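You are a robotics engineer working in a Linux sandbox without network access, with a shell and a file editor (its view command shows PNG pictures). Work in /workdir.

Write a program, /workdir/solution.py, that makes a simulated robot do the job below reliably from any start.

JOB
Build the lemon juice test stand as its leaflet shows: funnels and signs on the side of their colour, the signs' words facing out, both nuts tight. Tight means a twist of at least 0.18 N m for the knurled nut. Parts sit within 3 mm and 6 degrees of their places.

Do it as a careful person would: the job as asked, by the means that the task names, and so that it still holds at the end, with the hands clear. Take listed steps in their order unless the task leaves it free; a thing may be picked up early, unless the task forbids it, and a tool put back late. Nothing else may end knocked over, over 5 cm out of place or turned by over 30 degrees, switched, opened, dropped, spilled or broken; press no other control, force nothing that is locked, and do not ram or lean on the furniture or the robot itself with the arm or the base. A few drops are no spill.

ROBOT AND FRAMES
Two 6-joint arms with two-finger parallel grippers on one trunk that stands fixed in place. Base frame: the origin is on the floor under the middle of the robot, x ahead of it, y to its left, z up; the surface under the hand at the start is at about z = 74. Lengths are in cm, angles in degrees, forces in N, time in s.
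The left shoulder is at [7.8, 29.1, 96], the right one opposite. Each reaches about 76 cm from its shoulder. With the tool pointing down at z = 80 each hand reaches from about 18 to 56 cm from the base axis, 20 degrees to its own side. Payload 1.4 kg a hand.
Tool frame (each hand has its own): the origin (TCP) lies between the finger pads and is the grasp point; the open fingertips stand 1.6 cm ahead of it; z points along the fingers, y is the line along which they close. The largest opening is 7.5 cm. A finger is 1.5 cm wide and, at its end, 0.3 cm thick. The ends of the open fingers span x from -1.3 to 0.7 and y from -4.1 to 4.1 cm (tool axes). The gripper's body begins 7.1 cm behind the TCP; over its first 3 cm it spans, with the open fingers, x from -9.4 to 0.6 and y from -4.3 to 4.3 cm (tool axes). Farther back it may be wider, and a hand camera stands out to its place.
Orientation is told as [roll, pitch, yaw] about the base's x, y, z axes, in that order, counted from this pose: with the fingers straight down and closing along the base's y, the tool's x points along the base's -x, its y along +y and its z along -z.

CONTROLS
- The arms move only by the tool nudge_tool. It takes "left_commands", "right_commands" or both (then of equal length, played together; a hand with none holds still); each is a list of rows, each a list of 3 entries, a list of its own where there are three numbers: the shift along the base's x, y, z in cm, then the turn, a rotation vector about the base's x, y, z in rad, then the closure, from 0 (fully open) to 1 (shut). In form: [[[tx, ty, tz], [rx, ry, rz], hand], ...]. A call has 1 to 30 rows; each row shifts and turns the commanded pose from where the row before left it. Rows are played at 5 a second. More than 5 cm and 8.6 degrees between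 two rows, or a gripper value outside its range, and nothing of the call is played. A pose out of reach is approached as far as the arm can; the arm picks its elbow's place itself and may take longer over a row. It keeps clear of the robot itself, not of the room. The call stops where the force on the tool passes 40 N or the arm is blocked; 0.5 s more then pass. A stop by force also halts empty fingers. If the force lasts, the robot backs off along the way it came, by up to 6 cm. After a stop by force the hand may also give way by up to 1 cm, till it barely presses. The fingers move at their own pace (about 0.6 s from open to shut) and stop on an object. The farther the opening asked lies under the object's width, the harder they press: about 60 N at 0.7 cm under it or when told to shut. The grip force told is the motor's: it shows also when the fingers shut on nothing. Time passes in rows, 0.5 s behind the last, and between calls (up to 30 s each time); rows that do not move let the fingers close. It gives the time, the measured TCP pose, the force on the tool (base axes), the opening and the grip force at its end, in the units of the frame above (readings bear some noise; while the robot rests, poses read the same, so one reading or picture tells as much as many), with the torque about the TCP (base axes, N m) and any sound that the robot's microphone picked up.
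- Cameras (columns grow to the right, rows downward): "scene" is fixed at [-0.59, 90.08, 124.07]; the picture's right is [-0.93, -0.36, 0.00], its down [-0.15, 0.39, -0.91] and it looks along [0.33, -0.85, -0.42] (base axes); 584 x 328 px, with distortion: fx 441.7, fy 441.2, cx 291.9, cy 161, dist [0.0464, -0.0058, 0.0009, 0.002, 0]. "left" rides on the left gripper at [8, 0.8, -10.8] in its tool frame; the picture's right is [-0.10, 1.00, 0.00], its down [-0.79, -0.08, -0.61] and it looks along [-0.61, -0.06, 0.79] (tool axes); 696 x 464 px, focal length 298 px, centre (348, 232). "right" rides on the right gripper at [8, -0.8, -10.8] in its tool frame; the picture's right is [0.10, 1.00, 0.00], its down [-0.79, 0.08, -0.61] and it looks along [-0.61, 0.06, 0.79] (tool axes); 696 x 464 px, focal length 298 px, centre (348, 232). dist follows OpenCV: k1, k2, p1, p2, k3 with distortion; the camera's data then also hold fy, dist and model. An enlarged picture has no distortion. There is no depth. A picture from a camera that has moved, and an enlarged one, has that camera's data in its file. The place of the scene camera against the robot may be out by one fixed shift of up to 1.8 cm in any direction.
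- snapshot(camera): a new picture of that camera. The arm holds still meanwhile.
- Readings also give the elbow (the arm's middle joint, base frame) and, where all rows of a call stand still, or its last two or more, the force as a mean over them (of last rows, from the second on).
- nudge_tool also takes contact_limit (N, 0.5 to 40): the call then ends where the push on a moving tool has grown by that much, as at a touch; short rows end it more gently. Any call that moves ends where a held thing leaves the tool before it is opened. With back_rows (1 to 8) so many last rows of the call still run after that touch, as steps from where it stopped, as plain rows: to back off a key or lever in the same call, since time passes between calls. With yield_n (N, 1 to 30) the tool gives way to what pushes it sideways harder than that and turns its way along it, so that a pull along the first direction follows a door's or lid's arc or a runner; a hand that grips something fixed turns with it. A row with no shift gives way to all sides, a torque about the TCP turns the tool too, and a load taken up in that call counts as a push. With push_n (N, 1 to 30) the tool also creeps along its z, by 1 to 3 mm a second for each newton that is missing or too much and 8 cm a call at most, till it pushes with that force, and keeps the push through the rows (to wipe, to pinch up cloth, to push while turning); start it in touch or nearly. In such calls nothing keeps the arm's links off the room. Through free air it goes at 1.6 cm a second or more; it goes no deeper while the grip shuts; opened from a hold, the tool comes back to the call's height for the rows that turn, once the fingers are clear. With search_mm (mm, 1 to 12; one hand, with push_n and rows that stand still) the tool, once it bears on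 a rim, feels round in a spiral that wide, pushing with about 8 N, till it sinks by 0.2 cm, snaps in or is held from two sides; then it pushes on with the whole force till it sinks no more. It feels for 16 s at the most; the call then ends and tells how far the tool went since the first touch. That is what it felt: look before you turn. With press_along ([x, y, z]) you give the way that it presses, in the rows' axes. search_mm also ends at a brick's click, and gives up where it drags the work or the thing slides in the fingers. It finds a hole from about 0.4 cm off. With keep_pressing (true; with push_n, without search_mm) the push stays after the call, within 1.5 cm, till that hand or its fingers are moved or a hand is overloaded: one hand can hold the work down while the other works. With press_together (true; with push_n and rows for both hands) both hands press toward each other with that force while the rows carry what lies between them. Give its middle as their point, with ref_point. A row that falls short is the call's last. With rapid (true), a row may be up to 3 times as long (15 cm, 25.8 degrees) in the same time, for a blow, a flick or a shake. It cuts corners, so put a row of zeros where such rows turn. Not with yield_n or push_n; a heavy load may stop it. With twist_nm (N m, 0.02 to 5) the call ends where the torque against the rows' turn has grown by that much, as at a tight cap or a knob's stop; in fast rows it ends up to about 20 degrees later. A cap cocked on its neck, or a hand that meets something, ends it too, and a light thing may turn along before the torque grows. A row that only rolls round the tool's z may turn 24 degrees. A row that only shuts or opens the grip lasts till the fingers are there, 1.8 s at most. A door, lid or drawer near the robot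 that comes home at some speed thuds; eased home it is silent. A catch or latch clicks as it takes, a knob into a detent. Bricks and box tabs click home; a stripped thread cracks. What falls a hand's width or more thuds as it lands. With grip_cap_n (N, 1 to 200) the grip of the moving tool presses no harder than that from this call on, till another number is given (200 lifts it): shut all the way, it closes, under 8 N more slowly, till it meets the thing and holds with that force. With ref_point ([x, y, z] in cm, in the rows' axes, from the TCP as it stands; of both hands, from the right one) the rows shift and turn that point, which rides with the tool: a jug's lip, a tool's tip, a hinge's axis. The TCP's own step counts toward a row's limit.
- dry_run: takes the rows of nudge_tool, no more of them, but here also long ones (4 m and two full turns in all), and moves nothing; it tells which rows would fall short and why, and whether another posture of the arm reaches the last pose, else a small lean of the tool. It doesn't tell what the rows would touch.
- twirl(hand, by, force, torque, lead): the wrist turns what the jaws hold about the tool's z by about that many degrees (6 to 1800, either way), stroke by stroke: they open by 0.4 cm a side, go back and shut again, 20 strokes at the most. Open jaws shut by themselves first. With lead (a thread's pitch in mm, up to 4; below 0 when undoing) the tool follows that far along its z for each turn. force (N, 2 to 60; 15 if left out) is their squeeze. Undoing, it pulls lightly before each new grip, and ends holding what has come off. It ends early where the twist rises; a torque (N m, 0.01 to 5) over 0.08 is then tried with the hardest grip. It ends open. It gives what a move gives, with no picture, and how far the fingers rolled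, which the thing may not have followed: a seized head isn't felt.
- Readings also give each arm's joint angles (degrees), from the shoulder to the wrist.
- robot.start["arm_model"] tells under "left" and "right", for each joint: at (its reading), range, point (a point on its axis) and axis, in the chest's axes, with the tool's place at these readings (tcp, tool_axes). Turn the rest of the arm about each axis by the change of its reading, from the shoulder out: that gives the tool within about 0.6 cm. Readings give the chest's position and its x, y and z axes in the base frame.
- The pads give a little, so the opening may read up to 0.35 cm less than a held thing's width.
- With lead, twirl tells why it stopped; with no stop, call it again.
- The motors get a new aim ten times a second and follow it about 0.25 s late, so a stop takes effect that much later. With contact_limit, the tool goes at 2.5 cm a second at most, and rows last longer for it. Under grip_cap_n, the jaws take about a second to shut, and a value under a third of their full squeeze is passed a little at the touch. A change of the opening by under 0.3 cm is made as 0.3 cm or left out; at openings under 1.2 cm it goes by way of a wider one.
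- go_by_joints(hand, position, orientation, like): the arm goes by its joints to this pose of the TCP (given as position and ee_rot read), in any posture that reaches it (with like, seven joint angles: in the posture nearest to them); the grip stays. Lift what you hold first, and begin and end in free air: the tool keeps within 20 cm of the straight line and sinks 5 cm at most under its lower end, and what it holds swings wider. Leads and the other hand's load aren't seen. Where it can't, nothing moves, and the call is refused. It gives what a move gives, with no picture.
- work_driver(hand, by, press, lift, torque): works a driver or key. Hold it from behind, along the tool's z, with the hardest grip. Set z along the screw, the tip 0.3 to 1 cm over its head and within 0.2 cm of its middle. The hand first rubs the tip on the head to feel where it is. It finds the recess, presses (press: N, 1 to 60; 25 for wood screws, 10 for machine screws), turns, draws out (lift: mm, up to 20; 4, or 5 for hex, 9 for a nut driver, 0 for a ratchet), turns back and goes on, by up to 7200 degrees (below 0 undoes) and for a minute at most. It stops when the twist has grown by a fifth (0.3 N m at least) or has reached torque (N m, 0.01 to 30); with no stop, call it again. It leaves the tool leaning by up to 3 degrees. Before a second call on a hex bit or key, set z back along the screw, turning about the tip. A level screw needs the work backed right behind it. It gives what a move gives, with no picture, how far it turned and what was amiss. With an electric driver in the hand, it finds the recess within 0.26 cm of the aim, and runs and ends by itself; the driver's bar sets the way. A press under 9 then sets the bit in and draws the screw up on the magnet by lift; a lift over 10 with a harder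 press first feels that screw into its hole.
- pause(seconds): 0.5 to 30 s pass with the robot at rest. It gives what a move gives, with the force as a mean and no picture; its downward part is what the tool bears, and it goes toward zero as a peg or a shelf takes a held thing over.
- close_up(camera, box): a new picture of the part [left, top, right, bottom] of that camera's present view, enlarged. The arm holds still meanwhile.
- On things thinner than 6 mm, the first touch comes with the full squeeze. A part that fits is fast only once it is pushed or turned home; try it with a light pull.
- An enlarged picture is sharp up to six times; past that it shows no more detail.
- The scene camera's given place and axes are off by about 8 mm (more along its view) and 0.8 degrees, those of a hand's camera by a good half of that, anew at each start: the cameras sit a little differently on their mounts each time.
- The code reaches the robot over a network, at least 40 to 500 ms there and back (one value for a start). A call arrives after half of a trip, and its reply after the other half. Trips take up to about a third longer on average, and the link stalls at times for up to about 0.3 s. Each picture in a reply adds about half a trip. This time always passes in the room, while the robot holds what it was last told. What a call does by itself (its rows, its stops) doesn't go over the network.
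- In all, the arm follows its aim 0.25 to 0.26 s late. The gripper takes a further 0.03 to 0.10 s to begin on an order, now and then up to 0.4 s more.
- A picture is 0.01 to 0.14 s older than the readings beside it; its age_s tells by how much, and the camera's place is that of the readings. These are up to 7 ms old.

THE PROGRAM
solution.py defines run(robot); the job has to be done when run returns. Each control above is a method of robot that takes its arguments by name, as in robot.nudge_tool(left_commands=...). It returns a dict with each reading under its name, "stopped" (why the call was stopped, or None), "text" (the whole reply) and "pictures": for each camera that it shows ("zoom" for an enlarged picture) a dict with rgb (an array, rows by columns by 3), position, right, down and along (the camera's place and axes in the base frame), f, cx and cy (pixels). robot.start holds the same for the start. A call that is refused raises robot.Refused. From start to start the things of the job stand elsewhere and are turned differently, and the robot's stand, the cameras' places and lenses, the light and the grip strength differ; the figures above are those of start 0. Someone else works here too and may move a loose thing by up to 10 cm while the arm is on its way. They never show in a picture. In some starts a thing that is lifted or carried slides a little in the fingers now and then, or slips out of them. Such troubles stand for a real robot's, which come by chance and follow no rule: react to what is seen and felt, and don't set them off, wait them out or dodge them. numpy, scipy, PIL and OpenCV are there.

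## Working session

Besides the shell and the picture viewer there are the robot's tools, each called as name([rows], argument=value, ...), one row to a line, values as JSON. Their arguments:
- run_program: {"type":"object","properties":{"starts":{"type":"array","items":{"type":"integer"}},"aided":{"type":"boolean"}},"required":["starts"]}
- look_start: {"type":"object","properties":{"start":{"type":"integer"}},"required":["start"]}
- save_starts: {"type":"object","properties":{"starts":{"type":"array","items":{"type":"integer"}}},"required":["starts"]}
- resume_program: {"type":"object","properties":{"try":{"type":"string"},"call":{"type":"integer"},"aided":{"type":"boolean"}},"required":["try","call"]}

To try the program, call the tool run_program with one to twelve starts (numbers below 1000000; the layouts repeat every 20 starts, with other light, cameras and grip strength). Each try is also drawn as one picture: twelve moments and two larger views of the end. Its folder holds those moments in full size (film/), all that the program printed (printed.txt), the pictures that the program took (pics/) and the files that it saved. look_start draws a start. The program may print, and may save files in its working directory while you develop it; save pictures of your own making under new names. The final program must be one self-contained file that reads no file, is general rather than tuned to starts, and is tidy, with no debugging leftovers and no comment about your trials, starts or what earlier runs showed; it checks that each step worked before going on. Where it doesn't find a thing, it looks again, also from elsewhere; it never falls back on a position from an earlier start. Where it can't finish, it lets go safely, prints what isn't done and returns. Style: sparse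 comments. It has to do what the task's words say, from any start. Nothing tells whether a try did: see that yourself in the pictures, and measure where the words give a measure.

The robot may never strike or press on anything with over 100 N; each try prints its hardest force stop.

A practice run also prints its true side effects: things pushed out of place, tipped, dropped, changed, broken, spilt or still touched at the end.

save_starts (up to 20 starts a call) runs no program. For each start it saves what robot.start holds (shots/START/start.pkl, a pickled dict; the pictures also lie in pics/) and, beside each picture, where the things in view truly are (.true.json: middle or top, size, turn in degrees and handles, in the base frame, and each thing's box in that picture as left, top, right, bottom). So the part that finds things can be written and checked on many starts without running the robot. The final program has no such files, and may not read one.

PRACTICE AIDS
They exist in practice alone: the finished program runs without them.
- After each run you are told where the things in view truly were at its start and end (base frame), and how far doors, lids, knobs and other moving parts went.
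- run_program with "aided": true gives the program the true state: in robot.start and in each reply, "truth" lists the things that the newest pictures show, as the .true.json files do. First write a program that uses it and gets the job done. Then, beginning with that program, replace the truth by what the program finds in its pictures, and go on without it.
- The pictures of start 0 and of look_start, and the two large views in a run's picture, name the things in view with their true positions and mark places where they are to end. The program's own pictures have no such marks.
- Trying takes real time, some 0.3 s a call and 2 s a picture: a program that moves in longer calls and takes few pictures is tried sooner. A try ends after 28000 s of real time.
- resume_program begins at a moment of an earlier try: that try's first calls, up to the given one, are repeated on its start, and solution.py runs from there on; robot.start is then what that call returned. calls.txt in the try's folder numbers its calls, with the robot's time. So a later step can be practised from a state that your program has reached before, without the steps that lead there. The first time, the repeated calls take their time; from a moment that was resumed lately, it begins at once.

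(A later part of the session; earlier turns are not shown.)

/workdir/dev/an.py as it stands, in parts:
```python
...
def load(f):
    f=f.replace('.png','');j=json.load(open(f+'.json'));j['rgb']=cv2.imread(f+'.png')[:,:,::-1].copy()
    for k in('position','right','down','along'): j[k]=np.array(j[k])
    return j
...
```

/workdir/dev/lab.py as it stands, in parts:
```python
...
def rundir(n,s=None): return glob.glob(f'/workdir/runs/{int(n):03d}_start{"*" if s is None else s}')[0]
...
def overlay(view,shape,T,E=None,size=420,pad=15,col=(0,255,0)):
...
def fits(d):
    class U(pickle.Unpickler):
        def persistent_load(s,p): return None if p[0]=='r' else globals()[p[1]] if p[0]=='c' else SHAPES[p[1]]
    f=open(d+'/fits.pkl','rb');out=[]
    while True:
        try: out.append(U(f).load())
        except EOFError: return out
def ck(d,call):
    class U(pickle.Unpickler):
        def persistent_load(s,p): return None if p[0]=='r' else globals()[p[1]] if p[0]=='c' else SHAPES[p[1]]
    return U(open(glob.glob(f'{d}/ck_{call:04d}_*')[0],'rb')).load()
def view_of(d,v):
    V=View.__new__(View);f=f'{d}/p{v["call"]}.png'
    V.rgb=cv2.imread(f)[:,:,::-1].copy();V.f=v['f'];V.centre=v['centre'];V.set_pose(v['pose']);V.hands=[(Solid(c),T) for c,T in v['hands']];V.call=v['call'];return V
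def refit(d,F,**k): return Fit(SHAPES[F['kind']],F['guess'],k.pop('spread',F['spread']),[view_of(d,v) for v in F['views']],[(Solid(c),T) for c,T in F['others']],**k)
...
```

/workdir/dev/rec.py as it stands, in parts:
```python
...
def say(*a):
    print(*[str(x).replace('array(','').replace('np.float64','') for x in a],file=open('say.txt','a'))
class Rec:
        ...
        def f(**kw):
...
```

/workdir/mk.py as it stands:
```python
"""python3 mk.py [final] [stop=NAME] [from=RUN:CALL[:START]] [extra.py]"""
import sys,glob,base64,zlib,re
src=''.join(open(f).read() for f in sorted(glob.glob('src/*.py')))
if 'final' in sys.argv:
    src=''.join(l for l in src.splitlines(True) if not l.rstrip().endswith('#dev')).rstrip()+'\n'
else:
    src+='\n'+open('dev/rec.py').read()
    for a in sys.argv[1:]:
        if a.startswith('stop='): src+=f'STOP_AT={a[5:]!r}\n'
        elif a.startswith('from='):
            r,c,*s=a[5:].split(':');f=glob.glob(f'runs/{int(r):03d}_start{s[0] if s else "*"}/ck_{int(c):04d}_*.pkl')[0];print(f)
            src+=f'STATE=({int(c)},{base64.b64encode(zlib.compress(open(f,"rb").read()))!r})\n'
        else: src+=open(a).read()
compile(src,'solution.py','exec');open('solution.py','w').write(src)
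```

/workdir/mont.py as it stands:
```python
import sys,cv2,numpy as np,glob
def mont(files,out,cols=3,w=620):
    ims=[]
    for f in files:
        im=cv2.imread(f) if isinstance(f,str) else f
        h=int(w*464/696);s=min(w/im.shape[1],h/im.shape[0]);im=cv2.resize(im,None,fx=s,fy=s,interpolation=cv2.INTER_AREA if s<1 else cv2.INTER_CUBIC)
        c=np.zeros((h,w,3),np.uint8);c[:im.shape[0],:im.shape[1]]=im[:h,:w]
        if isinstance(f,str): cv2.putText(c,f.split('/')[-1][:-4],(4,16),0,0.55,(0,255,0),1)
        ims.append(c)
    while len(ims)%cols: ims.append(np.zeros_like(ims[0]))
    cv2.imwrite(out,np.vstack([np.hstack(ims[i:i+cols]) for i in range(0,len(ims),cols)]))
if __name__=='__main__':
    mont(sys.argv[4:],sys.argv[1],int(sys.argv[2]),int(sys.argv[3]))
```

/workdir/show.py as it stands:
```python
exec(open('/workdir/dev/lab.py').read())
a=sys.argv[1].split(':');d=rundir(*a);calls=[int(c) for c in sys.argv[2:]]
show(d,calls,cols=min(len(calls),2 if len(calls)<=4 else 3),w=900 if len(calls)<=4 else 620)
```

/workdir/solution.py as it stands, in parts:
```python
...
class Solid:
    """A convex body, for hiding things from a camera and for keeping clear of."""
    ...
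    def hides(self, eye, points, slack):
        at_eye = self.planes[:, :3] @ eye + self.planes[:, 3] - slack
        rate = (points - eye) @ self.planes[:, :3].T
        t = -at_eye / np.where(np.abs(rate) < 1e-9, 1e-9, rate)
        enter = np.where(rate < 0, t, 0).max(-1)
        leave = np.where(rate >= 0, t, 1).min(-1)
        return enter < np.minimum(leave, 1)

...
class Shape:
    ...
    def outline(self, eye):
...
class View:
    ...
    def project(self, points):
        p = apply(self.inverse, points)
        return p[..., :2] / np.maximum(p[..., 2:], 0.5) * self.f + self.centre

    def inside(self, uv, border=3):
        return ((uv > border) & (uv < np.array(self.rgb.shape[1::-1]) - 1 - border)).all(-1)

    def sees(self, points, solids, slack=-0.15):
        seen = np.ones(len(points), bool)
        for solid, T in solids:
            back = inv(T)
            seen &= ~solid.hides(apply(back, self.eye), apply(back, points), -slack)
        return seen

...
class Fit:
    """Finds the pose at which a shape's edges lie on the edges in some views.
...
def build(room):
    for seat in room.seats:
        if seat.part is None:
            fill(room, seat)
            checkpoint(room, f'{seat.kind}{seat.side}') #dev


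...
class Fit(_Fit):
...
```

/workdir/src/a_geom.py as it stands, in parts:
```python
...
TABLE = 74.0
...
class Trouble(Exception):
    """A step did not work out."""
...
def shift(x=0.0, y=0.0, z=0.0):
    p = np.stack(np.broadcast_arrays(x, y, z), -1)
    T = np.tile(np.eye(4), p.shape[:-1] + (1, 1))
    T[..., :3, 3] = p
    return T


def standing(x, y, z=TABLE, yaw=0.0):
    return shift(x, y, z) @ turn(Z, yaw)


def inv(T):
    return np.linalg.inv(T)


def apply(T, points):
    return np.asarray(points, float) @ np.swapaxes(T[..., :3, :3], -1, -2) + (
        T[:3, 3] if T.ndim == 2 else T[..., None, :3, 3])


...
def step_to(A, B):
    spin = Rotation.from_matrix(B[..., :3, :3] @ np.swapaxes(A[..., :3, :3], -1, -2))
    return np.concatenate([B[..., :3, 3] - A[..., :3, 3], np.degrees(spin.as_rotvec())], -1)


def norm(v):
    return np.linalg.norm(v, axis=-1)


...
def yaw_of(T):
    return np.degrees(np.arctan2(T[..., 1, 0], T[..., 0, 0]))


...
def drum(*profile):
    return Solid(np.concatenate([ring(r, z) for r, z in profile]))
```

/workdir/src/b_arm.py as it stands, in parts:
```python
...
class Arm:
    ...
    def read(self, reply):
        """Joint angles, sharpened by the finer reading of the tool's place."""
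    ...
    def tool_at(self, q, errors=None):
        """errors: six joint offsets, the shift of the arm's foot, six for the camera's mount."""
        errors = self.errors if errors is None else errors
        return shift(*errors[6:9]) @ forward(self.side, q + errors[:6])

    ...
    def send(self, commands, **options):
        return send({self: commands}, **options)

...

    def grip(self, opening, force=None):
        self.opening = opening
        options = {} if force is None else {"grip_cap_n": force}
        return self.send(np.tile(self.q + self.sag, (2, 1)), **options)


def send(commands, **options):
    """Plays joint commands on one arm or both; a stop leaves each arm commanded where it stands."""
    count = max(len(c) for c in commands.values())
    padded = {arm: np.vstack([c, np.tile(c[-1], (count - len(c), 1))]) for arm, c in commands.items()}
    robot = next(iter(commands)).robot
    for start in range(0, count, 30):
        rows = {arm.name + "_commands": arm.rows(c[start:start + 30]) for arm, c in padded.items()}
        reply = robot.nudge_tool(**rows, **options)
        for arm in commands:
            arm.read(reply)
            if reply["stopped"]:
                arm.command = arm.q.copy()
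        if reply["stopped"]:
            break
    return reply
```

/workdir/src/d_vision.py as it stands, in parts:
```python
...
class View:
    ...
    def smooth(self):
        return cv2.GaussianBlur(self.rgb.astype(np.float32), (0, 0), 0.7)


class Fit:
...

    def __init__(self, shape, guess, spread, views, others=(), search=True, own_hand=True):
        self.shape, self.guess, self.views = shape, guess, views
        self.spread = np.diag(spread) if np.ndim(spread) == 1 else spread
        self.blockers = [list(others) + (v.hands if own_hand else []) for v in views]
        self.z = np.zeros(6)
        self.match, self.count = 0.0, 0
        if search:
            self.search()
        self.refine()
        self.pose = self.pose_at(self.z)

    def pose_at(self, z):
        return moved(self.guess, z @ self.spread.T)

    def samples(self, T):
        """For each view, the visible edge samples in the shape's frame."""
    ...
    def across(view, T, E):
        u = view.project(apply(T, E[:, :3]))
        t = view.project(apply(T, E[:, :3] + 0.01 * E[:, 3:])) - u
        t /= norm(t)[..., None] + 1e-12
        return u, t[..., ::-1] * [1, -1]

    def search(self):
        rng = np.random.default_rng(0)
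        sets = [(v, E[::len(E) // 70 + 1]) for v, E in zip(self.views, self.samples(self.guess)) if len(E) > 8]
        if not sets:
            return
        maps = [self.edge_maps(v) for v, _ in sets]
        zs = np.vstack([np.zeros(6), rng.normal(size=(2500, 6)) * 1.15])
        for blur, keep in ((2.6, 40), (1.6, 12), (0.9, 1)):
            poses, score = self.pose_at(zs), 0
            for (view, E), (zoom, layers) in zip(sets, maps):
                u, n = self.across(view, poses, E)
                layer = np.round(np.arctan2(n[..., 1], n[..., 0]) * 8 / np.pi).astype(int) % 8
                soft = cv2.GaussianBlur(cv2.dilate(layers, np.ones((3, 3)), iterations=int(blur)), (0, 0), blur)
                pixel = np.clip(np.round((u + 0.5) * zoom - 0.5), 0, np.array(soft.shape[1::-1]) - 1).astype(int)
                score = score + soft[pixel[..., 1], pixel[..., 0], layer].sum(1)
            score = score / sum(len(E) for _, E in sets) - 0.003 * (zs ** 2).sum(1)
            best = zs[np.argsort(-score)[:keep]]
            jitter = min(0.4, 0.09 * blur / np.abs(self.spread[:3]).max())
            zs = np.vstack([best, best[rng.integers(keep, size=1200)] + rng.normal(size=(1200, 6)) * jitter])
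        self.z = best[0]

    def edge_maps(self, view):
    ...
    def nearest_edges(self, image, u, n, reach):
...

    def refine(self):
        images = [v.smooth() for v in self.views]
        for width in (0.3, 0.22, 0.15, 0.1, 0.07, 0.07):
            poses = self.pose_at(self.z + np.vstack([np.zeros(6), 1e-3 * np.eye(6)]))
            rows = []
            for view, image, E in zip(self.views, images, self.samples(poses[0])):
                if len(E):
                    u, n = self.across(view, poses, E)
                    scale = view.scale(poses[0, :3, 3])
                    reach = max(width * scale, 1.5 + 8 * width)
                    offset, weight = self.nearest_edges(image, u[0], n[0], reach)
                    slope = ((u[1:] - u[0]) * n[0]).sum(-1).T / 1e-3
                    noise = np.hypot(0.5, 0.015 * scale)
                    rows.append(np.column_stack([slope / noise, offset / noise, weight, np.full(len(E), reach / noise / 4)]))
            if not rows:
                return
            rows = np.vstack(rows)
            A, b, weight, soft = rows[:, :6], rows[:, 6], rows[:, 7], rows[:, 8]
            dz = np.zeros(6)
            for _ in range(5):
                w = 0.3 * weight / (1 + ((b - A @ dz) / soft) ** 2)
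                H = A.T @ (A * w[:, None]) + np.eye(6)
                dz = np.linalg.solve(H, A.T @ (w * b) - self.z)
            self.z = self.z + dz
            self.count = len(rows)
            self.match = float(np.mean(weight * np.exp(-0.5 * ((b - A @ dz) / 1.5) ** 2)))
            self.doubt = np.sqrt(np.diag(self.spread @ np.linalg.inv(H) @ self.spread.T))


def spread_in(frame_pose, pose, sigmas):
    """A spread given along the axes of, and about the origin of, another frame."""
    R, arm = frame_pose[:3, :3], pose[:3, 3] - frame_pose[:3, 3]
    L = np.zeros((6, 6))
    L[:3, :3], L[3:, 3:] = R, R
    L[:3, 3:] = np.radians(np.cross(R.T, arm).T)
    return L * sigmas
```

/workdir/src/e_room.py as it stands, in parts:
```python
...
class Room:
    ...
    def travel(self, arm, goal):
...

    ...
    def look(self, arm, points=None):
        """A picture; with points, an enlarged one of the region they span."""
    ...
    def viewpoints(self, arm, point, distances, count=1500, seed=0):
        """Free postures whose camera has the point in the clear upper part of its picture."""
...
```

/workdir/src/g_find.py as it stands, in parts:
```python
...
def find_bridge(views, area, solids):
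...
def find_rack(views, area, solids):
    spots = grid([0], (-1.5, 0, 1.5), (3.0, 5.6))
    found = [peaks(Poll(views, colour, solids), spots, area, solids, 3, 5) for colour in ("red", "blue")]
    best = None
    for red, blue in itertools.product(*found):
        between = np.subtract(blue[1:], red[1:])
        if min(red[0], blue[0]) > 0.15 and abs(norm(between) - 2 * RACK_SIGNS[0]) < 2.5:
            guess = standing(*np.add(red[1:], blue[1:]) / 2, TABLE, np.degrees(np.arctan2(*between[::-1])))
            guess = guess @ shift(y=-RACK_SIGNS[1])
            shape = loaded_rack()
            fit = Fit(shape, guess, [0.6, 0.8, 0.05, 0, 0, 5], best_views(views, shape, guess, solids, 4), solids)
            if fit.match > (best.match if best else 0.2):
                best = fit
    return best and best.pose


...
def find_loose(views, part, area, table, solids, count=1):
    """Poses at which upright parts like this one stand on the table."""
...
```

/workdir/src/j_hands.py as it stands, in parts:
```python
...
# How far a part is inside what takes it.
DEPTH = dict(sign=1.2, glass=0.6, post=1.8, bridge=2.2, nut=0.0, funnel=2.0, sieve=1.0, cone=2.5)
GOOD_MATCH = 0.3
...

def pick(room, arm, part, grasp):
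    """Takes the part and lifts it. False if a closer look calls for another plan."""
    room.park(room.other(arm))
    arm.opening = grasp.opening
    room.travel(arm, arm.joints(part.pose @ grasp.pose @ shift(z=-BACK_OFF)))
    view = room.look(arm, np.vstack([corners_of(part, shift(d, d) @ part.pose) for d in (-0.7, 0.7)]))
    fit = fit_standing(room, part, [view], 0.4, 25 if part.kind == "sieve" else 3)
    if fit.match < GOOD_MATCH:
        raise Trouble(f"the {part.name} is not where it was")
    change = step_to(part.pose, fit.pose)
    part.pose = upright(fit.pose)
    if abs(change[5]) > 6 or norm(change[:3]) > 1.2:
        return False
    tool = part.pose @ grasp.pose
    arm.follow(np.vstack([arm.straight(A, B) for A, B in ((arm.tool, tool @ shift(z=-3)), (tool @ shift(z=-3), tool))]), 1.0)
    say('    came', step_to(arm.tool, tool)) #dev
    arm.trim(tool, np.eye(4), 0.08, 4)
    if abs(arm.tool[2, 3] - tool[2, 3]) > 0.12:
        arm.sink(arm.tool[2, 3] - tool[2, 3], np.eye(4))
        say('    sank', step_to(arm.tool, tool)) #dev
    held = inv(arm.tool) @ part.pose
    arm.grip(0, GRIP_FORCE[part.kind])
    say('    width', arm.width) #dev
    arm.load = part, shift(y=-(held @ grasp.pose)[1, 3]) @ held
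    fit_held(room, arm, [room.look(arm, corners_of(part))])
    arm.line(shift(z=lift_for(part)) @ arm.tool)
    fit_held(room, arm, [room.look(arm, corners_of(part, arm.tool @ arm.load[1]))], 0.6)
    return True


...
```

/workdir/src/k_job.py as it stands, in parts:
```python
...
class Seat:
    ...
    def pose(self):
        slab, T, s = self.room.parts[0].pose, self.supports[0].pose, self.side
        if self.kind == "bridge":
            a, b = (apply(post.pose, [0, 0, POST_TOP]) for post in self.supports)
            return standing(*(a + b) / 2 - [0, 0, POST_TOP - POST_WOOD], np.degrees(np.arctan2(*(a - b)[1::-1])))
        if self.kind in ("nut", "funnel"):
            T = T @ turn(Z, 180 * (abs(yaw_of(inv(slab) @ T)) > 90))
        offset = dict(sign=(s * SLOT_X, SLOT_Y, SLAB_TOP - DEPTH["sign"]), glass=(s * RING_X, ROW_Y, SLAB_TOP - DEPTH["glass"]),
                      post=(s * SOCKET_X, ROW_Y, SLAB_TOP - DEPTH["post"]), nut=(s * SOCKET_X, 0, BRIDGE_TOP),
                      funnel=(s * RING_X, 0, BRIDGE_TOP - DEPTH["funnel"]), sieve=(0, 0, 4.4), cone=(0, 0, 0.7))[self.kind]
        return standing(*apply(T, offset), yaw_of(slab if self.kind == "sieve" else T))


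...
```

```bash
cd /workdir && python3 - <<'EOF'
s=open('src/d_vision.py').read()
s=s.replace('''        self.z = np.zeros(6)
        self.match, self.count = 0.0, 0
        if search:
            self.search()
        self.refine()
        self.pose = self.pose_at(self.z)
''','''        self.images = [v.smooth() for v in views]
        starts = [(np.zeros(6), 2)] + [(z, 0) for z in (self.search() if search else [])]
        self.match, self.count, self.z, self.doubt = max(
            (self.refine(*start) for start in starts), key=lambda fit: fit[0] - 0.002 * fit[2] @ fit[2])
        self.pose = self.pose_at(self.z)
''').replace("search=True, own_hand=True):","search=True):").replace("list(others) + (v.hands if own_hand else []) for v in views","list(others) + v.hands for v in views")
s=s.replace('''        if not sets:
            return
''','''        if not sets:
            return []
''').replace("        self.z = best[0]\n","        return best\n")
a=s.index('    def refine(self):');b=s.index('def spread_in')
s=s[:a]+'''    def refine(self, z, skip):
        """From a start near the answer: the share of edges that match, their number, z and its doubt."""
        for width in (0.3, 0.22, 0.15, 0.1, 0.07, 0.07)[skip:]:
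            poses = self.pose_at(z + np.vstack([np.zeros(6), 1e-3 * np.eye(6)]))
            rows = []
            for view, image, E in zip(self.views, self.images, self.samples(poses[0])):
                if len(E):
                    u, n = self.across(view, poses, E)
                    scale = view.scale(poses[0, :3, 3])
                    reach = max(width * scale, 1.5 + 8 * width)
                    offset, weight = self.nearest_edges(image, u[0], n[0], reach)
                    slope = ((u[1:] - u[0]) * n[0]).sum(-1).T / 1e-3
                    noise = np.hypot(0.5, 0.015 * scale)
                    rows.append(np.column_stack([slope / noise, offset / noise, weight, np.full(len(E), reach / noise / 4)]))
            if not rows:
                return 0.0, 0, z, np.full(6, np.inf)
            rows = np.vstack(rows)
            A, b, weight, soft = rows[:, :6], rows[:, 6], rows[:, 7], rows[:, 8]
            dz = np.zeros(6)
            for _ in range(5):
                w = 0.3 * weight / (1 + ((b - A @ dz) / soft) ** 2)
                H = A.T @ (A * w[:, None]) + np.eye(6)
                dz = np.linalg.solve(H, A.T @ (w * b) - z)
            z = z + dz
        match = float(np.mean(weight * np.exp(-0.5 * ((b - A @ dz) / 1.5) ** 2)))
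        return match, len(rows), z, np.sqrt(np.diag(self.spread @ np.linalg.inv(H) @ self.spread.T))


'''+s[b:]
open('src/d_vision.py','w').write(s)

s=open('src/j_hands.py').read()
s=s.replace("DEPTH = dict(sign=1.2,","DEPTH = dict(sign=1.0,")
s=s.replace('''        raise Trouble(f"the {part.name} is not where it was")
''','''        find_again(room, arm, part)
        return False
''')
s=s.replace('''def pick(room''','''def find_again(room, arm, part):
    """Looks round the place where a part was last seen, from farther off each time."""
    x, y = part.pose[:2, 3]
    front, back, right, left = room.table
    top = front + 1, back - 1, right + 1, left - 1
    area = max(x - 15, front), min(x + 15, back), max(y - 15, right), min(y + 15, left)
    views, fixtures = [room.look(arm)], room.fixtures
    room.fixtures = fixtures + [(drum((13, 0), (13, part.shape.height)), standing(x, y))]
    try:
        q = room.viewpoints(arm, np.array([x, y, TABLE]), (28, 42))
        for bearing in (0, -40, 40):
            sight = np.array([x, y]) - (arm.tool_at(q) @ arm.mount)[:, :2, 3]
            turned_off = np.degrees(np.arctan2(sight[:, 1], sight[:, 0])) - bearing
            room.travel(arm, q[(np.abs(turned_off) + 2 * np.abs(norm(sight) - 15)).argmin()])
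            views.append(room.look(arm))
    finally:
        room.fixtures = fixtures
    solids = room.solids([part]) + fixtures[2:]
    poses = [find_bridge(views, area, solids)] if part.kind == "bridge" else find_loose(views, part, area, top, solids)
    if not poses or poses[0] is None:
        raise Trouble(f"the {part.name} is not to be found")
    part.pose = poses[0]
    say('    found again', part.pose[:2, 3]) #dev


def pick(room''')
open('src/j_hands.py','w').write(s)
s=open('src/k_job.py').read()
s=s.replace('''        return standing(*apply(T, offset), yaw_of(slab if self.kind == "sieve" else T))''','''        return T @ shift(*offset) if T is slab else standing(*apply(T, offset), yaw_of(slab if self.kind == "sieve" else T))''')
open('src/k_job.py','w').write(s)
EOF
python3 - <<'EOF'
exec(open('/workdir/dev/lab.py').read())
d=rundir(20)
for F in fits(d):
    if F['kind']=='sign': t=time.time();f=refit(d,F);print(F['views'][0]['call'],round(f.match,2),f.count,step_to(F['guess'],f.pose),round(time.time()-t,2))
EOF
python3 mk.py stop=bridge0 from=20:109
```

```text
52 0.94 46 [ 0.23  0.   -0.05  0.12  0.03 -0.35] 0.14
59 0.95 39 [ 0.09  0.04  0.07  0.25 -0.04 -0.06] 0.1
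61 0.96 48 [-0.02 -0.   -0.   -0.05  0.27  0.02] 0.12
65 0.95 48 [ 0.01  0.   -0.01  0.09  0.35 -0.  ] 0.13
71 0.96 48 [ 0.   -0.   -0.01  0.04  0.12 -0.04] 0.12
78 0.97 30 [-0.03  0.01 -0.    0.09  0.46  0.01] 0.11
82 0.86 48 [ 0.01 -0.1   0.12 -0.49  0.2   0.78] 0.13
84 0.95 48 [ 0.26 -0.01  0.07 -0.03  0.03 -0.2 ] 0.13
88 0.93 48 [-0.01  0.   -0.05 -0.22  0.25 -0.02] 0.13
90 0.97 48 [-0.    0.   -0.    0.02  0.06  0.  ] 0.13
93 0.93 48 [ 0.   -0.   -0.   -0.02 -0.11 -0.02] 0.13
98 0.82 48 [ 0.02 -0.   -0.02  0.12  0.54  0.02] 0.12
105 0.95 30 [ 0.03 -0.   -0.11 -0.07 -0.57 -0.01] 0.11
109 0.62 46 [-0.18  0.05 -0.04 -0.06 -0.14  0.37] 0.14
runs/020_start0/ck_0109_sign-1.pkl
```

resume_program(try="020_start0", call=109)

```text
start 0: the program ran to its end; ended at 459 s after 150 calls; force stops 0; side effects: jt post1 is still touched; picture: runs/021_start0/film.png
truly, at the start (base frame, cm): marble slab middle [44.0, 4.0, 75.1], turned -101.0 degrees; funnel bridge middle [30.9, 4.5, 74.6], turned -90.0 degrees; square post middle [52.0, 36.6, 81.4], turned -79.0 degrees; test glass middle [27.8, 44.2, 77.8], turned -43.0 degrees; blue sign middle [47.8, 27.7, 77.7], turned -79.0 degrees; blue funnel middle [66.7, -37.2, 76.7], turned -74.0 degrees; pip sieve middle [36.3, -21.1, 75.6], turned 177.0 degrees; reamer cone middle [21.5, 0.7, 76.7], turned 163.0 degrees; square post middle [53.3, 29.5, 81.4], turned -79.0 degrees; test glass middle [27.2, 35.1, 77.8], turned 159.0 degrees; red sign middle [46.1, 36.3, 77.7], turned -79.0 degrees; red funnel middle [53.4, -21.8, 76.7], turned -118.0 degrees; pip sieve middle [30.1, -34.3, 75.6], turned -23.0 degrees; reamer cone middle [40.6, -33.1, 76.7], turned -130.0 degrees; knurled nut middle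 [35.6, 23.3, 74.8], turned -103.0 degrees; knurled nut middle [23.8, 7.9, 74.8], turned 1.0 degrees
truly, at the end (base frame, cm): marble slab middle [44.0, 4.0, 75.1], turned -101.0 degrees; funnel bridge middle [30.9, 4.5, 74.6], turned -90.0 degrees; square post middle [52.0, 36.6, 81.4], turned -79.0 degrees; test glass middle [45.9, 8.9, 79.3], turned -161.0 degrees; blue sign middle [42.4, 15.2, 78.5], turned -100.0 degrees; blue funnel middle [66.7, -37.2, 76.7], turned -74.0 degrees; pip sieve middle [36.3, -21.1, 75.6], turned 177.0 degrees; reamer cone middle [21.5, 0.7, 76.7], turned 163.0 degrees; square post middle [42.5, -8.4, 83.8], turned -101.0 degrees; test glass middle [43.9, -1.3, 79.3], turned 73.0 degrees; red sign middle [40.8, -6.8, 76.4], turned -101.0 degrees; red funnel middle [53.4, -21.8, 76.7], turned -118.0 degrees; pip sieve middle [30.1, -34.3, 75.6], turned -23.0 degrees; reamer cone middle [40.6, -33.1, 76.7], turned -130.0 degrees; knurled nut middle [35.6, 23.3, 74.8], turned -103.0 degrees; knurled nut middle [23.8, 7.9, 74.8], turned 1.0 degrees

    if STATE: resumed(loads(zlib.decompress(base64.b64decode(STATE[1])),r))
              ~~~~~~~^^^^^^^^^^^^^^^^^^^^^^^^^^^^^^^^^^^^^^^^^^^^^^^^^^^^^^
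  File "solution.py", line 1668, in resumed
    def resumed(room): build(room)
                       ~~~~~^^^^^^
  File "solution.py", line 1589, in build
    fill(room, seat)
    ~~~~^^^^^^^^^^^^
  File "solution.py", line 1578, in fill
    insert(room, arm, seat, goal)
    ~~~~~~^^^^^^^^^^^^^^^^^^^^^^^
  File "solution.py", line 1513, in insert
    raise Trouble(f"the {part.name} does not go in")
<run_path>.Trouble: the post does not go in
```

```bash
cd /workdir && grep -v pulse runs/021_start0/say.txt | cut -c1-150 | head -100
```

```text
0 110 glass 1 [('left', 7, [42.92, -1.34]))]
    see glass 0.66 127 [-0.02  0.1  -0.25  0.47  0.11  0.  ] [0.01 0.01 0.03 0.11 0.11 0.  ]
    came [ 0.08  0.04 -0.04 -0.05 -0.19  0.14]
     trim 1 [-0.05 -0.05 -0.02 -0.57 -0.03  0.18]
    width 5.2
    held glass 0.66 127 [-0.09 -0.11  0.02 -0.36 -0.45  0.46] [0.01 0.01 0.02 0.1  0.1  0.79]
    held glass 0.46 107 [-0.01  0.04 -0.    0.03  0.87 -0.16] [0.01 0.01 0.02 0.14 0.13 0.47]
CK 118 held 228.1 46
    held glass 0.51 107 [-0.    0.01  0.02  0.14 -0.12 -0.12] [0.02 0.01 0.02 0.13 0.14 0.55]
    see slab 0.83 203 [-0.03 -0.09  0.37 -0.58  0.42 -0.07] [0.01 0.01 0.02 0.11 0.18 0.09]
    came [ 0.2  -0.08  1.01 -0.3  -0.27  0.03]
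     trim 1 [-0.12  0.18 -0.45  0.69  0.   -0.  ]
    held glass 0.57 106 [-0.01 -0.01 -0.    0.51 -0.46 -0.23] [0.02 0.02 0.02 0.13 0.13 0.55]
    see slab 0.84 201 [ 0.01  0.1   0.08  0.24  0.06 -0.07] [0.01 0.01 0.02 0.12 0.19 0.09]
     trim 5 [-0.13  0.12 -0.48  1.39 -0.01 -0.17]
    probe [-0.1   0.05  0.1  -0.72  0.69  0.15]
    down [ 0.12 -0.04  0.11 -0.99  0.45  0.23]
    home [-0.03 -0.03 -0.22 -0.8   0.76  0.16]
    held glass 0.6 85 [-0.06  0.02  0.   -0.09 -0.66 -0.03] [0.03 0.03 0.02 0.19 0.18 0.55]
    see slab 0.83 193 [ 0.04 -0.05 -0.07 -0.06  0.11  0.07] [0.01 0.01 0.02 0.11 0.18 0.09]
    see glass 0.64 108 [ 0.01  0.06 -0.02 -0.91  0.12  0.  ] [0.02 0.02 0.02 0.16 0.16 0.  ]
    result [-0.02  0.08 -0.09 -0.   -0.12 15.15]
CK 142 glass1 266.5 72
266.5 143 glass -1 [('left', 7, [44.82,  8.86]))]
    see glass 0.07 128 [-0.7   0.63  0.02 -0.1  -0.07  0.  ] [0.05 0.05 0.06 0.31 0.31 0.  ]
    found again [26.29 53.14]
293.4 153 glass -1 [('left', 42, [44.82,  8.86]))]
    see glass 0.52 129 [ 0.12  0.23 -0.08 -0.05  0.17  0.  ] [0.01 0.03 0.01 0.2  0.12 0.  ]
    came [ 0.1   0.2   0.13  0.36 -0.33  0.28]
     trim 1 [-0.06  0.02 -0.01 -0.03  0.25  0.16]
    width 5.15
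    held glass 0.68 129 [-0.03  0.17 -0.03 -0.73 -0.62  0.22] [0.01 0.02 0.01 0.16 0.1  0.79]
    held glass 0.69 103 [-0.01 -0.01 -0.01 -0.07 -0.13  0.2 ] [0.01 0.02 0.01 0.17 0.14 0.47]
CK 161 held 312.4 94
    held glass 0.62 103 [-0.32 -0.02  0.26  0.05 -3.2   0.  ] [0.02 0.01 0.01 0.17 0.17 0.56]
    see slab 0.73 227 [-0.    0.05 -0.26  0.14 -0.35 -0.01] [0.02 0.02 0.02 0.08 0.11 0.1 ]
    came [-0.28  0.16  0.96  0.15  0.2  -0.06]
     trim 2 [-0.15  0.11 -0.61  0.48  0.55  0.17]
    held glass 0.61 103 [-0.    0.   -0.02 -0.04 -0.18  0.06] [0.02 0.01 0.01 0.17 0.18 0.55]
    see slab 0.71 227 [ 0.08  0.04  0.05 -0.01 -0.14  0.01] [0.02 0.02 0.02 0.08 0.11 0.09]
     trim 6 [-0.24  0.13 -0.7   0.47  0.92  0.02]
    probe [-0.09  0.1   0.25  0.05  0.2   0.02]
    down [-0.03  0.04 -0.08 -0.16 -0.23 -0.01]
    home [-0.08 -0.   -0.14 -0.18 -0.18 -0.12]
    held glass 0.59 83 [-0.01 -0.    0.   -0.07  0.12  0.15] [0.04 0.03 0.01 0.19 0.18 0.55]
    see slab 0.72 205 [-0.13  0.02 -0.09  0.01  0.21 -0.03] [0.02 0.02 0.02 0.09 0.11 0.1 ]
    see glass 0.45 108 [ 0.29  0.06  0.05 -0.28  0.37  0.  ] [0.05 0.03 0.02 0.18 0.22 0.  ]
    result [  0.31  -0.11   0.09   0.32   0.06 -15.31]
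CK 187 glass-1 354.0 121
354.0 188 post 1 [('left', 21, [41.55, -8.46]))]
    see post 0.86 53 [ 0.34  0.09 -0.03  0.19  0.15 -0.26] [0.1  0.03 0.05 0.14 0.36 0.78]
    came [-0.42  0.06 -0.45  0.01  0.82  0.3 ]
     trim 2 [-0.09 -0.06 -0.45  0.04  0.01  0.11]
    sank [-0.03  0.08 -0.12 -0.01 -0.35  0.25]
    width 1.98
    held post 0.81 43 [-0.04  0.   -0.04  0.06  0.35 -0.06] [0.12 0.03 0.03 0.16 0.64 0.69]
    held post 0.87 49 [-0.   -0.01  0.01  0.06  0.03 -0.08] [0.03 0.01 0.03 0.1  0.26 0.45]
CK 198 held 371.5 128
    held post 0.82 49 [-0.05  0.02  0.03 -0.08 -0.21  0.09] [0.03 0.02 0.03 0.12 0.29 0.52]
    see slab 0.87 154 [-0.03 -0.11  0.32 -0.05  0.01  0.07] [0.02 0.01 0.02 0.12 0.18 0.09]
    came [ 0.27 -0.11  2.35 -0.35 -0.07  0.01]
     trim 1 [-0.09  0.12 -0.58  0.35 -0.25  0.07]
    held post 0.87 49 [-0.    0.01  0.   -0.06  0.    0.02] [0.03 0.02 0.03 0.11 0.29 0.51]
    see slab 0.84 136 [0.06 0.04 0.01 0.   0.17 0.15] [0.02 0.01 0.02 0.14 0.19 0.13]
     trim 3 [-0.11  0.08 -0.4   0.23  0.13  0.15]
    probe [ 0.07 -0.13  2.05 -0.19 -0.12 -0.2 ]
    wiggle [ 0.09 -0.15  2.04 -0.25 -0.05 -0.26]
    came [ 0.29 -0.07  2.69 -0.29 -0.27  0.06]
     trim 1 [-0.17  0.23 -0.91  0.67 -0.02  0.13]
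    held post 0.84 49 [-0.01  0.01  0.01 -0.05 -0.03 -0.04] [0.03 0.02 0.03 0.11 0.3  0.52]
    see slab 0.85 134 [ 0.04  0.09 -0.01  0.03  0.02  0.06] [0.02 0.01 0.02 0.15 0.19 0.13]
     trim 2 [-0.24  0.26 -1.07  0.49  0.26  0.54]
    probe [-0.   -0.06  2.05  0.09  0.34 -0.59]
    wiggle [-0.06 -0.16  2.03  0.01  0.38 -0.68]
    came [ 0.06  0.01  2.21 -0.14  0.1   0.06]
     trim 2 [-0.09  0.09 -0.39  0.38  0.04  0.01]
    held post 0.88 49 [ 0.01  0.02 -0.01 -0.14  0.07  0.04] [0.03 0.02 0.03 0.11 0.29 0.51]
    see slab 0.87 128 [-0.01 -0.03  0.04  0.03 -0.09 -0.07] [0.02 0.01 0.02 0.15 0.19 0.13]
     trim 1 [-0.09  0.13 -0.44  0.33 -0.05 -0.07]
    probe [ 0.06 -0.05  2.03 -0.25  0.18  0.07]
    wiggle [ 0.07 -0.11  2.   -0.28  0.17  0.01]
    came [-0.04  0.08  2.43  0.04  0.28  0.02]
     trim 1 [-0.17  0.24 -0.67  0.65 -0.12 -0.03]
    held post 0.84 49 [ 0.01  0.01 -0.   -0.03  0.03  0.  ] [0.03 0.02 0.03 0.11 0.29 0.52]
    see slab 0.84 136 [ 0.03 -0.07  0.02 -0.08 -0.    0.01] [0.02 0.01 0.02 0.15 0.19 0.13]
     trim 6 [-0.16  0.23 -0.76  0.57  0.05 -0.  ]
    probe [ 0.08 -0.11  2.05 -0.28  0.34 -0.  ]
    wiggle [ 0.07 -0.14  1.99 -0.27  0.34 -0.01]
    came [-0.17  0.12  2.14 -0.03  0.3  -0.05]
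     trim 2 [-0.06  0.08 -0.36  0.48  0.08 -0.  ]
    held post 0.87 49 [-0.    0.01  0.   -0.05 -0.01  0.02] [0.03 0.02 0.03 0.11 0.29 0.51]
    see slab 0.87 129 [-0.06 -0.04  0.01  0.04 -0.03 -0.09] [0.02 0.01 0.02 0.14 0.19 0.13]
     trim 2 [-0.08  0.13 -0.41  0.88 -0.33 -0.06]
    probe [-0.05 -0.19  2.02 -0.77  0.38 -0.12]
    wiggle [-0.01 -0.19  1.98 -0.84  0.4  -0.14]
Traceback (most recent call last):
  File "solution.py", line 1662, in run
    if STATE: resumed(loads(zlib.decompress(base64.b64decode(STATE[1])),r))
              ~~~~~~~^^^^^^^^^^^^^^^^^^^^^^^^^^^^^^^^^^^^^^^^^^^^^^^^^^^^^^
  File "solution.py", line 1668, in resumed
```

View /workdir/runs/021_start0/film.png

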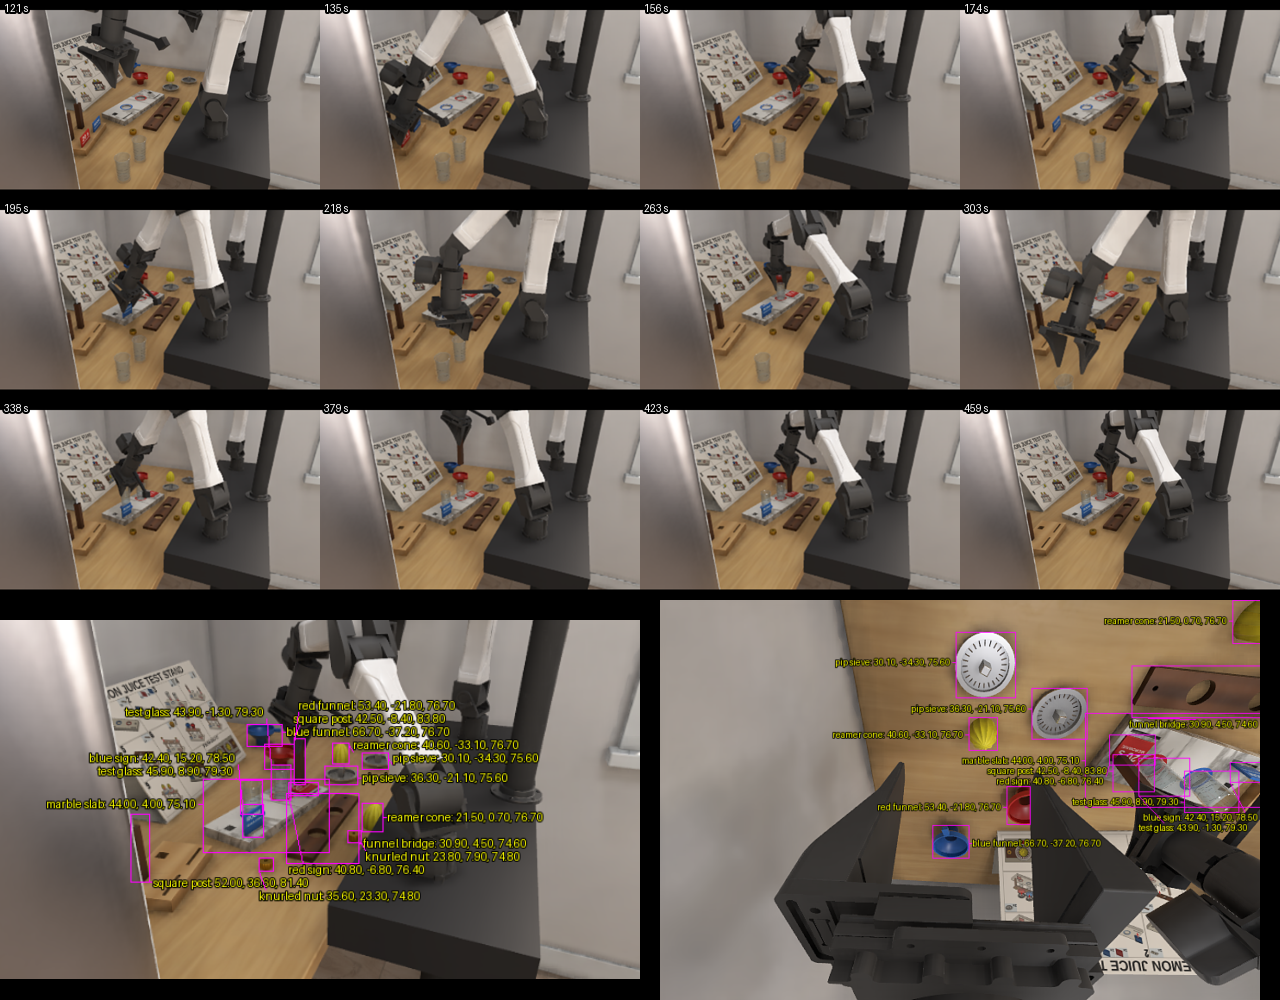

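```bash
cd /workdir && python3 - <<'EOF'
exec(open('/workdir/dev/lab.py').read())
L={n:pickle.load(open(rundir(n)+'/log.pkl','rb')) for n in (19,20,21)}
for a,b,c in ((19,20,49),(20,21,109)):
    for n in (a,b): r=L[n][c][2];print(n,r['time_s'],r['left_position'],r['left_joint angles'],r['right_position'])
for n,c in ((19,49),(19,65),(20,61),(20,109),(21,142),(21,198)):
    a=ck(rundir(n),c).arms[0];print(n,c,a.sag,a.friction)
EOF
sed -n '48,54p' runs/020_start0/calls.txt;sed -n '48,54p' runs/021_start0/calls.txt; sed -n '107,111p' runs/021_start0/calls.txt
```

```text
48 121.0 s snapshot
49 121.4 s snapshot
50 123.5 s nudge_tool
51 127.9 s nudge_tool
52 128.1 s close_up
53 131.1 s nudge_tool
54 132.0 s nudge_tool
48 121.0 s snapshot
49 121.4 s snapshot
50 123.5 s nudge_tool
51 127.9 s nudge_tool
52 128.1 s close_up
53 131.1 s nudge_tool
54 132.0 s nudge_tool
107 209.8 s nudge_tool
108 212.2 s nudge_tool
109 212.4 s close_up
110 218.5 s nudge_tool
111 218.7 s close_upTraceback (most recent call last):
  File "<stdin>", line 4, in <module>
KeyError: 'time_s'
```

```bash
cd /workdir && python3 - <<'EOF'
exec(open('/workdir/dev/lab.py').read())
L={n:pickle.load(open(rundir(n)+'/log.pkl','rb')) for n in (19,20,21)}
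for a,b,c in ((19,20,49),(20,21,109)):
    for n,k in ((a,c-1),(a,c),(a,c-2),(b,c)): r=L[n][k][2];print(n,k,L[n][k][0],r.get('time_s'),r.get('left_position'),r.get('left_joint angles'),[p['position'] for p in r.get('pictures',{}).values()])
for n,c in ((19,49),(19,65),(20,61),(20,109),(21,142),(21,198)):
    a=ck(rundir(n),c).arms[0];print(n,c,a.sag,a.friction)
EOF
ls runs/021_start0 | tr '\n' ' ' | cut -c1-600; ls runs/021_start0/pics | head -30 | tr '\n' ' '
```

```text
19 48 snapshot None None None [array([ 19.21,  39.41, 110.59])]
19 49 snapshot None None None [array([ 19.03, -38.77, 110.62])]
19 47 nudge_tool 120.8 [30.01, 38.54, 102.58] [-19.5, -8.7, 0.0, 101.6, 71.0, 85.0, -20.0] []
20 49 start 121.4 [30.02, 38.53, 102.58] [-19.5, -8.7, 0.0, 101.6, 71.0, 85.0, -19.9] [array([ 19.05, -38.79, 110.61])]
20 108 nudge_tool 212.2 [39.09, 15.23, 83.66] [25.9, 10.6, 0.0, 132.4, 3.1, 97.3, 12.8] []
20 109 close_up None None None [array([26.71, 18.53, 88.03])]
20 107 nudge_tool 209.8 [41.01, 14.78, 80.04] [25.1, 20.2, 0.0, 130.1, -3.9, 97.0, 12.1] []
21 109 start 212.4 [39.02, 15.21, 83.65] [26.1, 10.6, 0.0, 132.3, 3.5, 97.6, 13.0] [array([26.71, 18.49, 88.03])]
19 49 [ 0.07 -0.19  0.01 -0.22  0.15  0.21] [0.45 0.93 0.83 1.2  1.23 1.05]
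19 65 [ 0.07 -0.2  -0.13  0.01  0.15  0.21] [0.45 1.25 1.01 1.23 1.23 1.05]
20 61 [ 0.   -0.27 -0.07 -0.15  0.15  0.21] [0.45 1.26 1.02 1.31 1.23 1.05]
20 109 [ 0.   -0.2  -0.08 -0.02  0.07  0.12] [0.48 1.61 1.12 1.46 1.19 0.93]
21 142 [ 0.   -0.62  0.11 -0.23  0.07  0.15] [0.52 1.71 1.03 1.3  1.19 0.95]
21 198 [ 0.   -0.43 -0.01 -0.33 -0.03  0.2 ] [0.5  1.62 1.19 1.31 1.18 1.03]
calls.txt ck_0118_held.pkl ck_0142_glass1.pkl ck_0161_held.pkl ck_0187_glass-1.pkl ck_0198_held.pkl film film.png fits.pkl log.pkl p111.png p116.png p118.png p121.png p122.png p126.png p127.png p137.png p138.png p142.png p145.png p146.png p148.png p150.png p152.png p154.png p159.png p161.png p164.png p165.png p170.png p171.png p182.png p183.png p187.png p189.png p196.png p198.png p201.png p202.png p206.png p207.png p217.png p218.png p228.png p229.png p237.png p238.png p252.png p253.png pics printed.txt say.txt solution.py 
136_zoom.json 136_zoom.png 139_zoom.json 139_zoom.png 144_zoom.json 144_zoom.png 146_zoom.json 146_zoom.png 150_left.json 150_left.png 151_zoom.json 151_zoom.png 155_left.json 155_left.png 156_zoom.json 156_zoom.png 167_left.json 167_left.png 168_zoom.json 168_zoom.png 173_zoom.json 173_zoom.png 177_zoom.json 177_zoom.png 178_left.json 178_left.png 180_left.json 180_left.png 182_left.json 182_left.png 
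```

```bash
cd /workdir && python3 show.py 21 111 154 165 142 189 202
```

```text
(no output)
```

View /workdir/v/a.png

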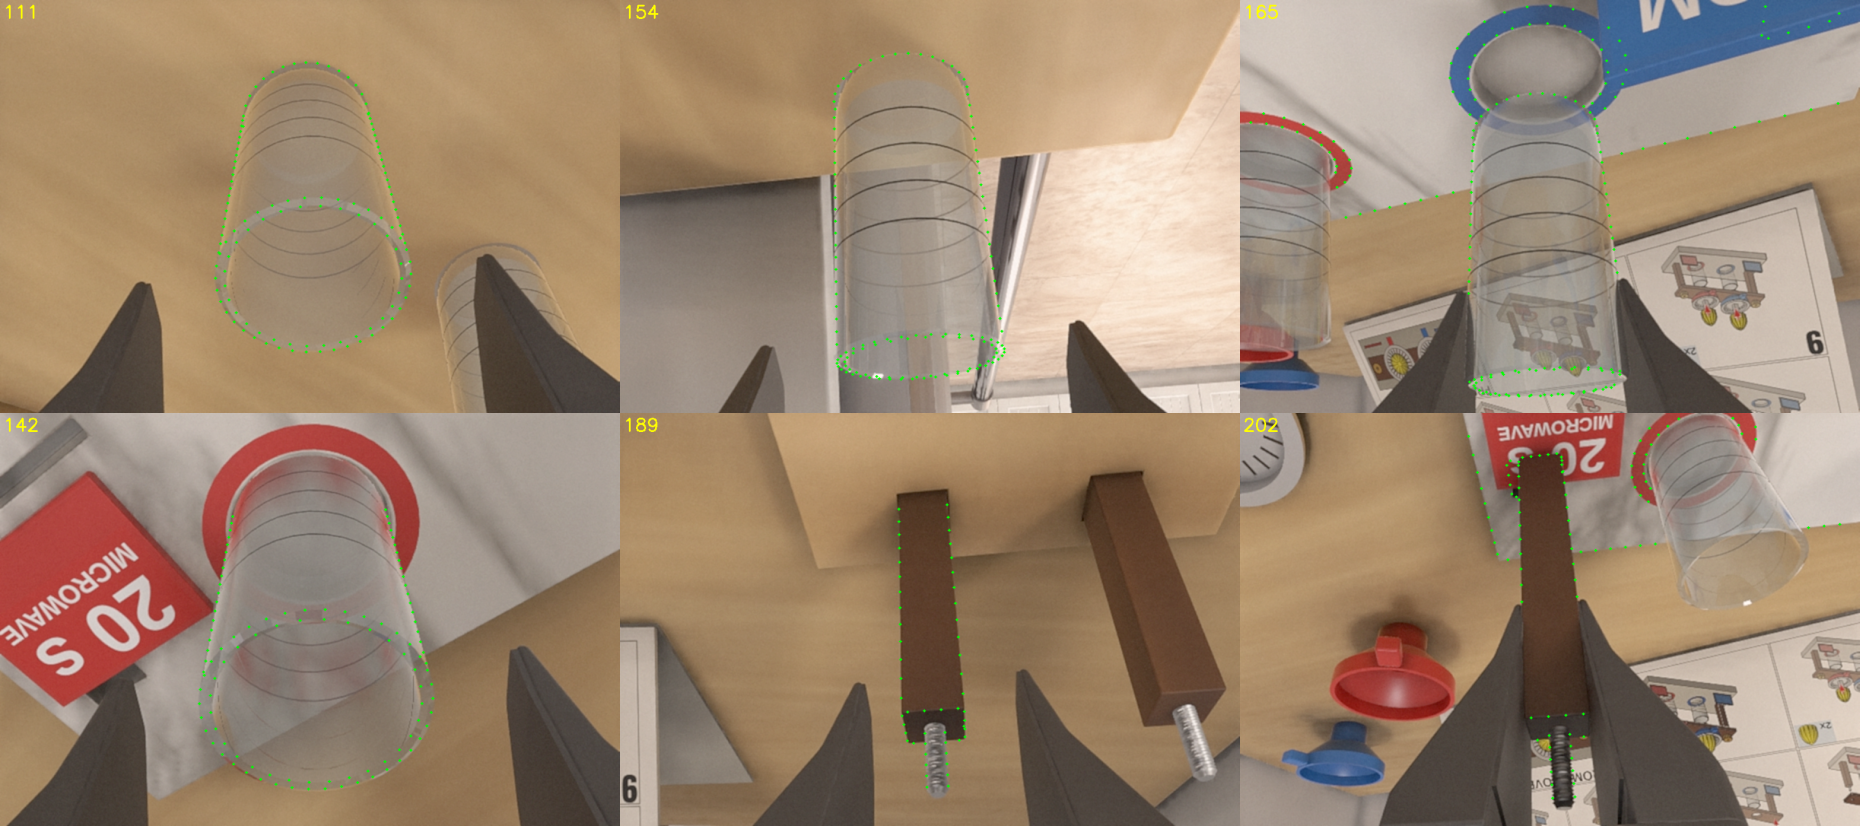

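```bash
cd /workdir && python3 - <<'EOF'
s=open('src/b_arm.py').read()
a=s.index('    def grip(self');b=s.index('def send(commands')
s=s[:a]+'''    def grip(self, opening, force=None):
        self.opening = opening
        return self.send([self.command], **({} if force is None else {"grip_cap_n": force}))


'''+s[b:]
open('src/b_arm.py','w').write(s)
s=open('src/j_hands.py').read()
s=s.replace("glass=0.6, post=1.8","glass=0.7, post=1.8")
open('src/j_hands.py','w').write(s)
EOF
cat >> dev/lab.py <<'EOF'
def dims(make,p0,recs,sig=.1,iters=5,widths=(.2,.15,.1,.07,.05),loose=1.):
    """recs: (dir, fit record). Joint Gauss-Newton on the shape's parameters and all poses."""
    names=list(p0);p=np.array([p0[n] for n in names],float);p_0=p.copy();mk=lambda p:make(**dict(zip(names,p)))
    D=[]
    for d,F in recs:
        f=Fit.__new__(Fit);f.views=[view_of(d,v) for v in F['views']][-1:];f.guess=F['pose'];f.spread=F['spread']*loose;f.images=[v.smooth() for v in f.views]
        f.blockers=[[(Solid(c),T) for c,T in F['others']]+v.hands for v in f.views];f.z=np.zeros(6);D.append(f)
    for width in widths:
      for rep in range(2):
        S=mk(p);Sp=[mk(p+1e-3*e) for e in np.eye(len(p))];H=np.eye(len(p))/sig**2;g=-(p-p_0)/sig**2;keep=[];ms=[]
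        for f in D:
            v=f.views[0];poses=f.pose_at(f.z+np.vstack([np.zeros(6),1e-3*np.eye(6)]));T=poses[0];eye=apply(inv(T),v.eye);E=S.outline(eye);m=np.ones(len(E),bool)
            for so in S.solids: m&=~so.hides(eye,E[:,:3],-.04)
            P=apply(T,E[:,:3]);m&=v.inside(v.project(P),5)&v.sees(P,f.blockers[0],-.1)
            u,n=f.across(v,poses,E[m]);sc=v.scale(T[:3,3]);reach=max(width*sc,2);off,w=f.nearest_edges(f.images[0],u[0],n[0],reach);noise=np.hypot(.5,.015*sc)
            A=((u[1:]-u[0])*n[0]).sum(-1).T/1e-3/noise;b=off/noise
            B=np.array([((v.project(apply(T,o[m,:3]))-u[0])*n[0]).sum(-1)/1e-3/noise if len(o)==len(m) else 0*b for o in (s.outline(eye) for s in Sp)]).T
            w2=.3*w/(1+(b/(reach/noise/2.5))**2);Haa=A.T@(A*w2[:,None])+np.eye(6);Hab=A.T@(B*w2[:,None]);ga=A.T@(w2*b)-f.z;K=np.linalg.inv(Haa)
            H+=B.T@(B*w2[:,None])-Hab.T@K@Hab;g+=B.T@(w2*b)-Hab.T@K@ga;keep.append((K,Hab,ga));ms.append(np.mean(w*np.exp(-.5*(b/1.5)**2)))
        dp=np.linalg.solve(H,g);p=p+dp
        for f,(K,Hab,ga) in zip(D,keep): f.z=f.z+K@(ga-Hab@dp)
    print({n:(round(float(x),3),round(float(s),3)) for n,x,s in zip(names,p,np.sqrt(np.diag(np.linalg.inv(H))))},np.array(ms))
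    return mk(p),D
def recs(kind,runs,least=.3):
    return [(rundir(*(r if isinstance(r,tuple) else (r,))),F) for r in runs for F in fits(rundir(*(r if isinstance(r,tuple) else (r,)))) if F['kind']==kind and F['match']>least and F['views'][-1]['f']>350]
def show_dims(S,D,idx,cols=3):
    mont([overlay(D[i].views[0],S,D[i].pose_at(D[i].z)) for i in idx],'v/a.png',cols,620)
EOF
python3 mk.py stop=bridge0 from=19:49; cat >> solution.py <<'EOF'
def resumed(room):
    for a in room.arms: a.threshold[:]=1.5;a.sag[0]=0
    build(room)
EOF
```

```text
runs/019_start0/ck_0049_survey.pkl
```

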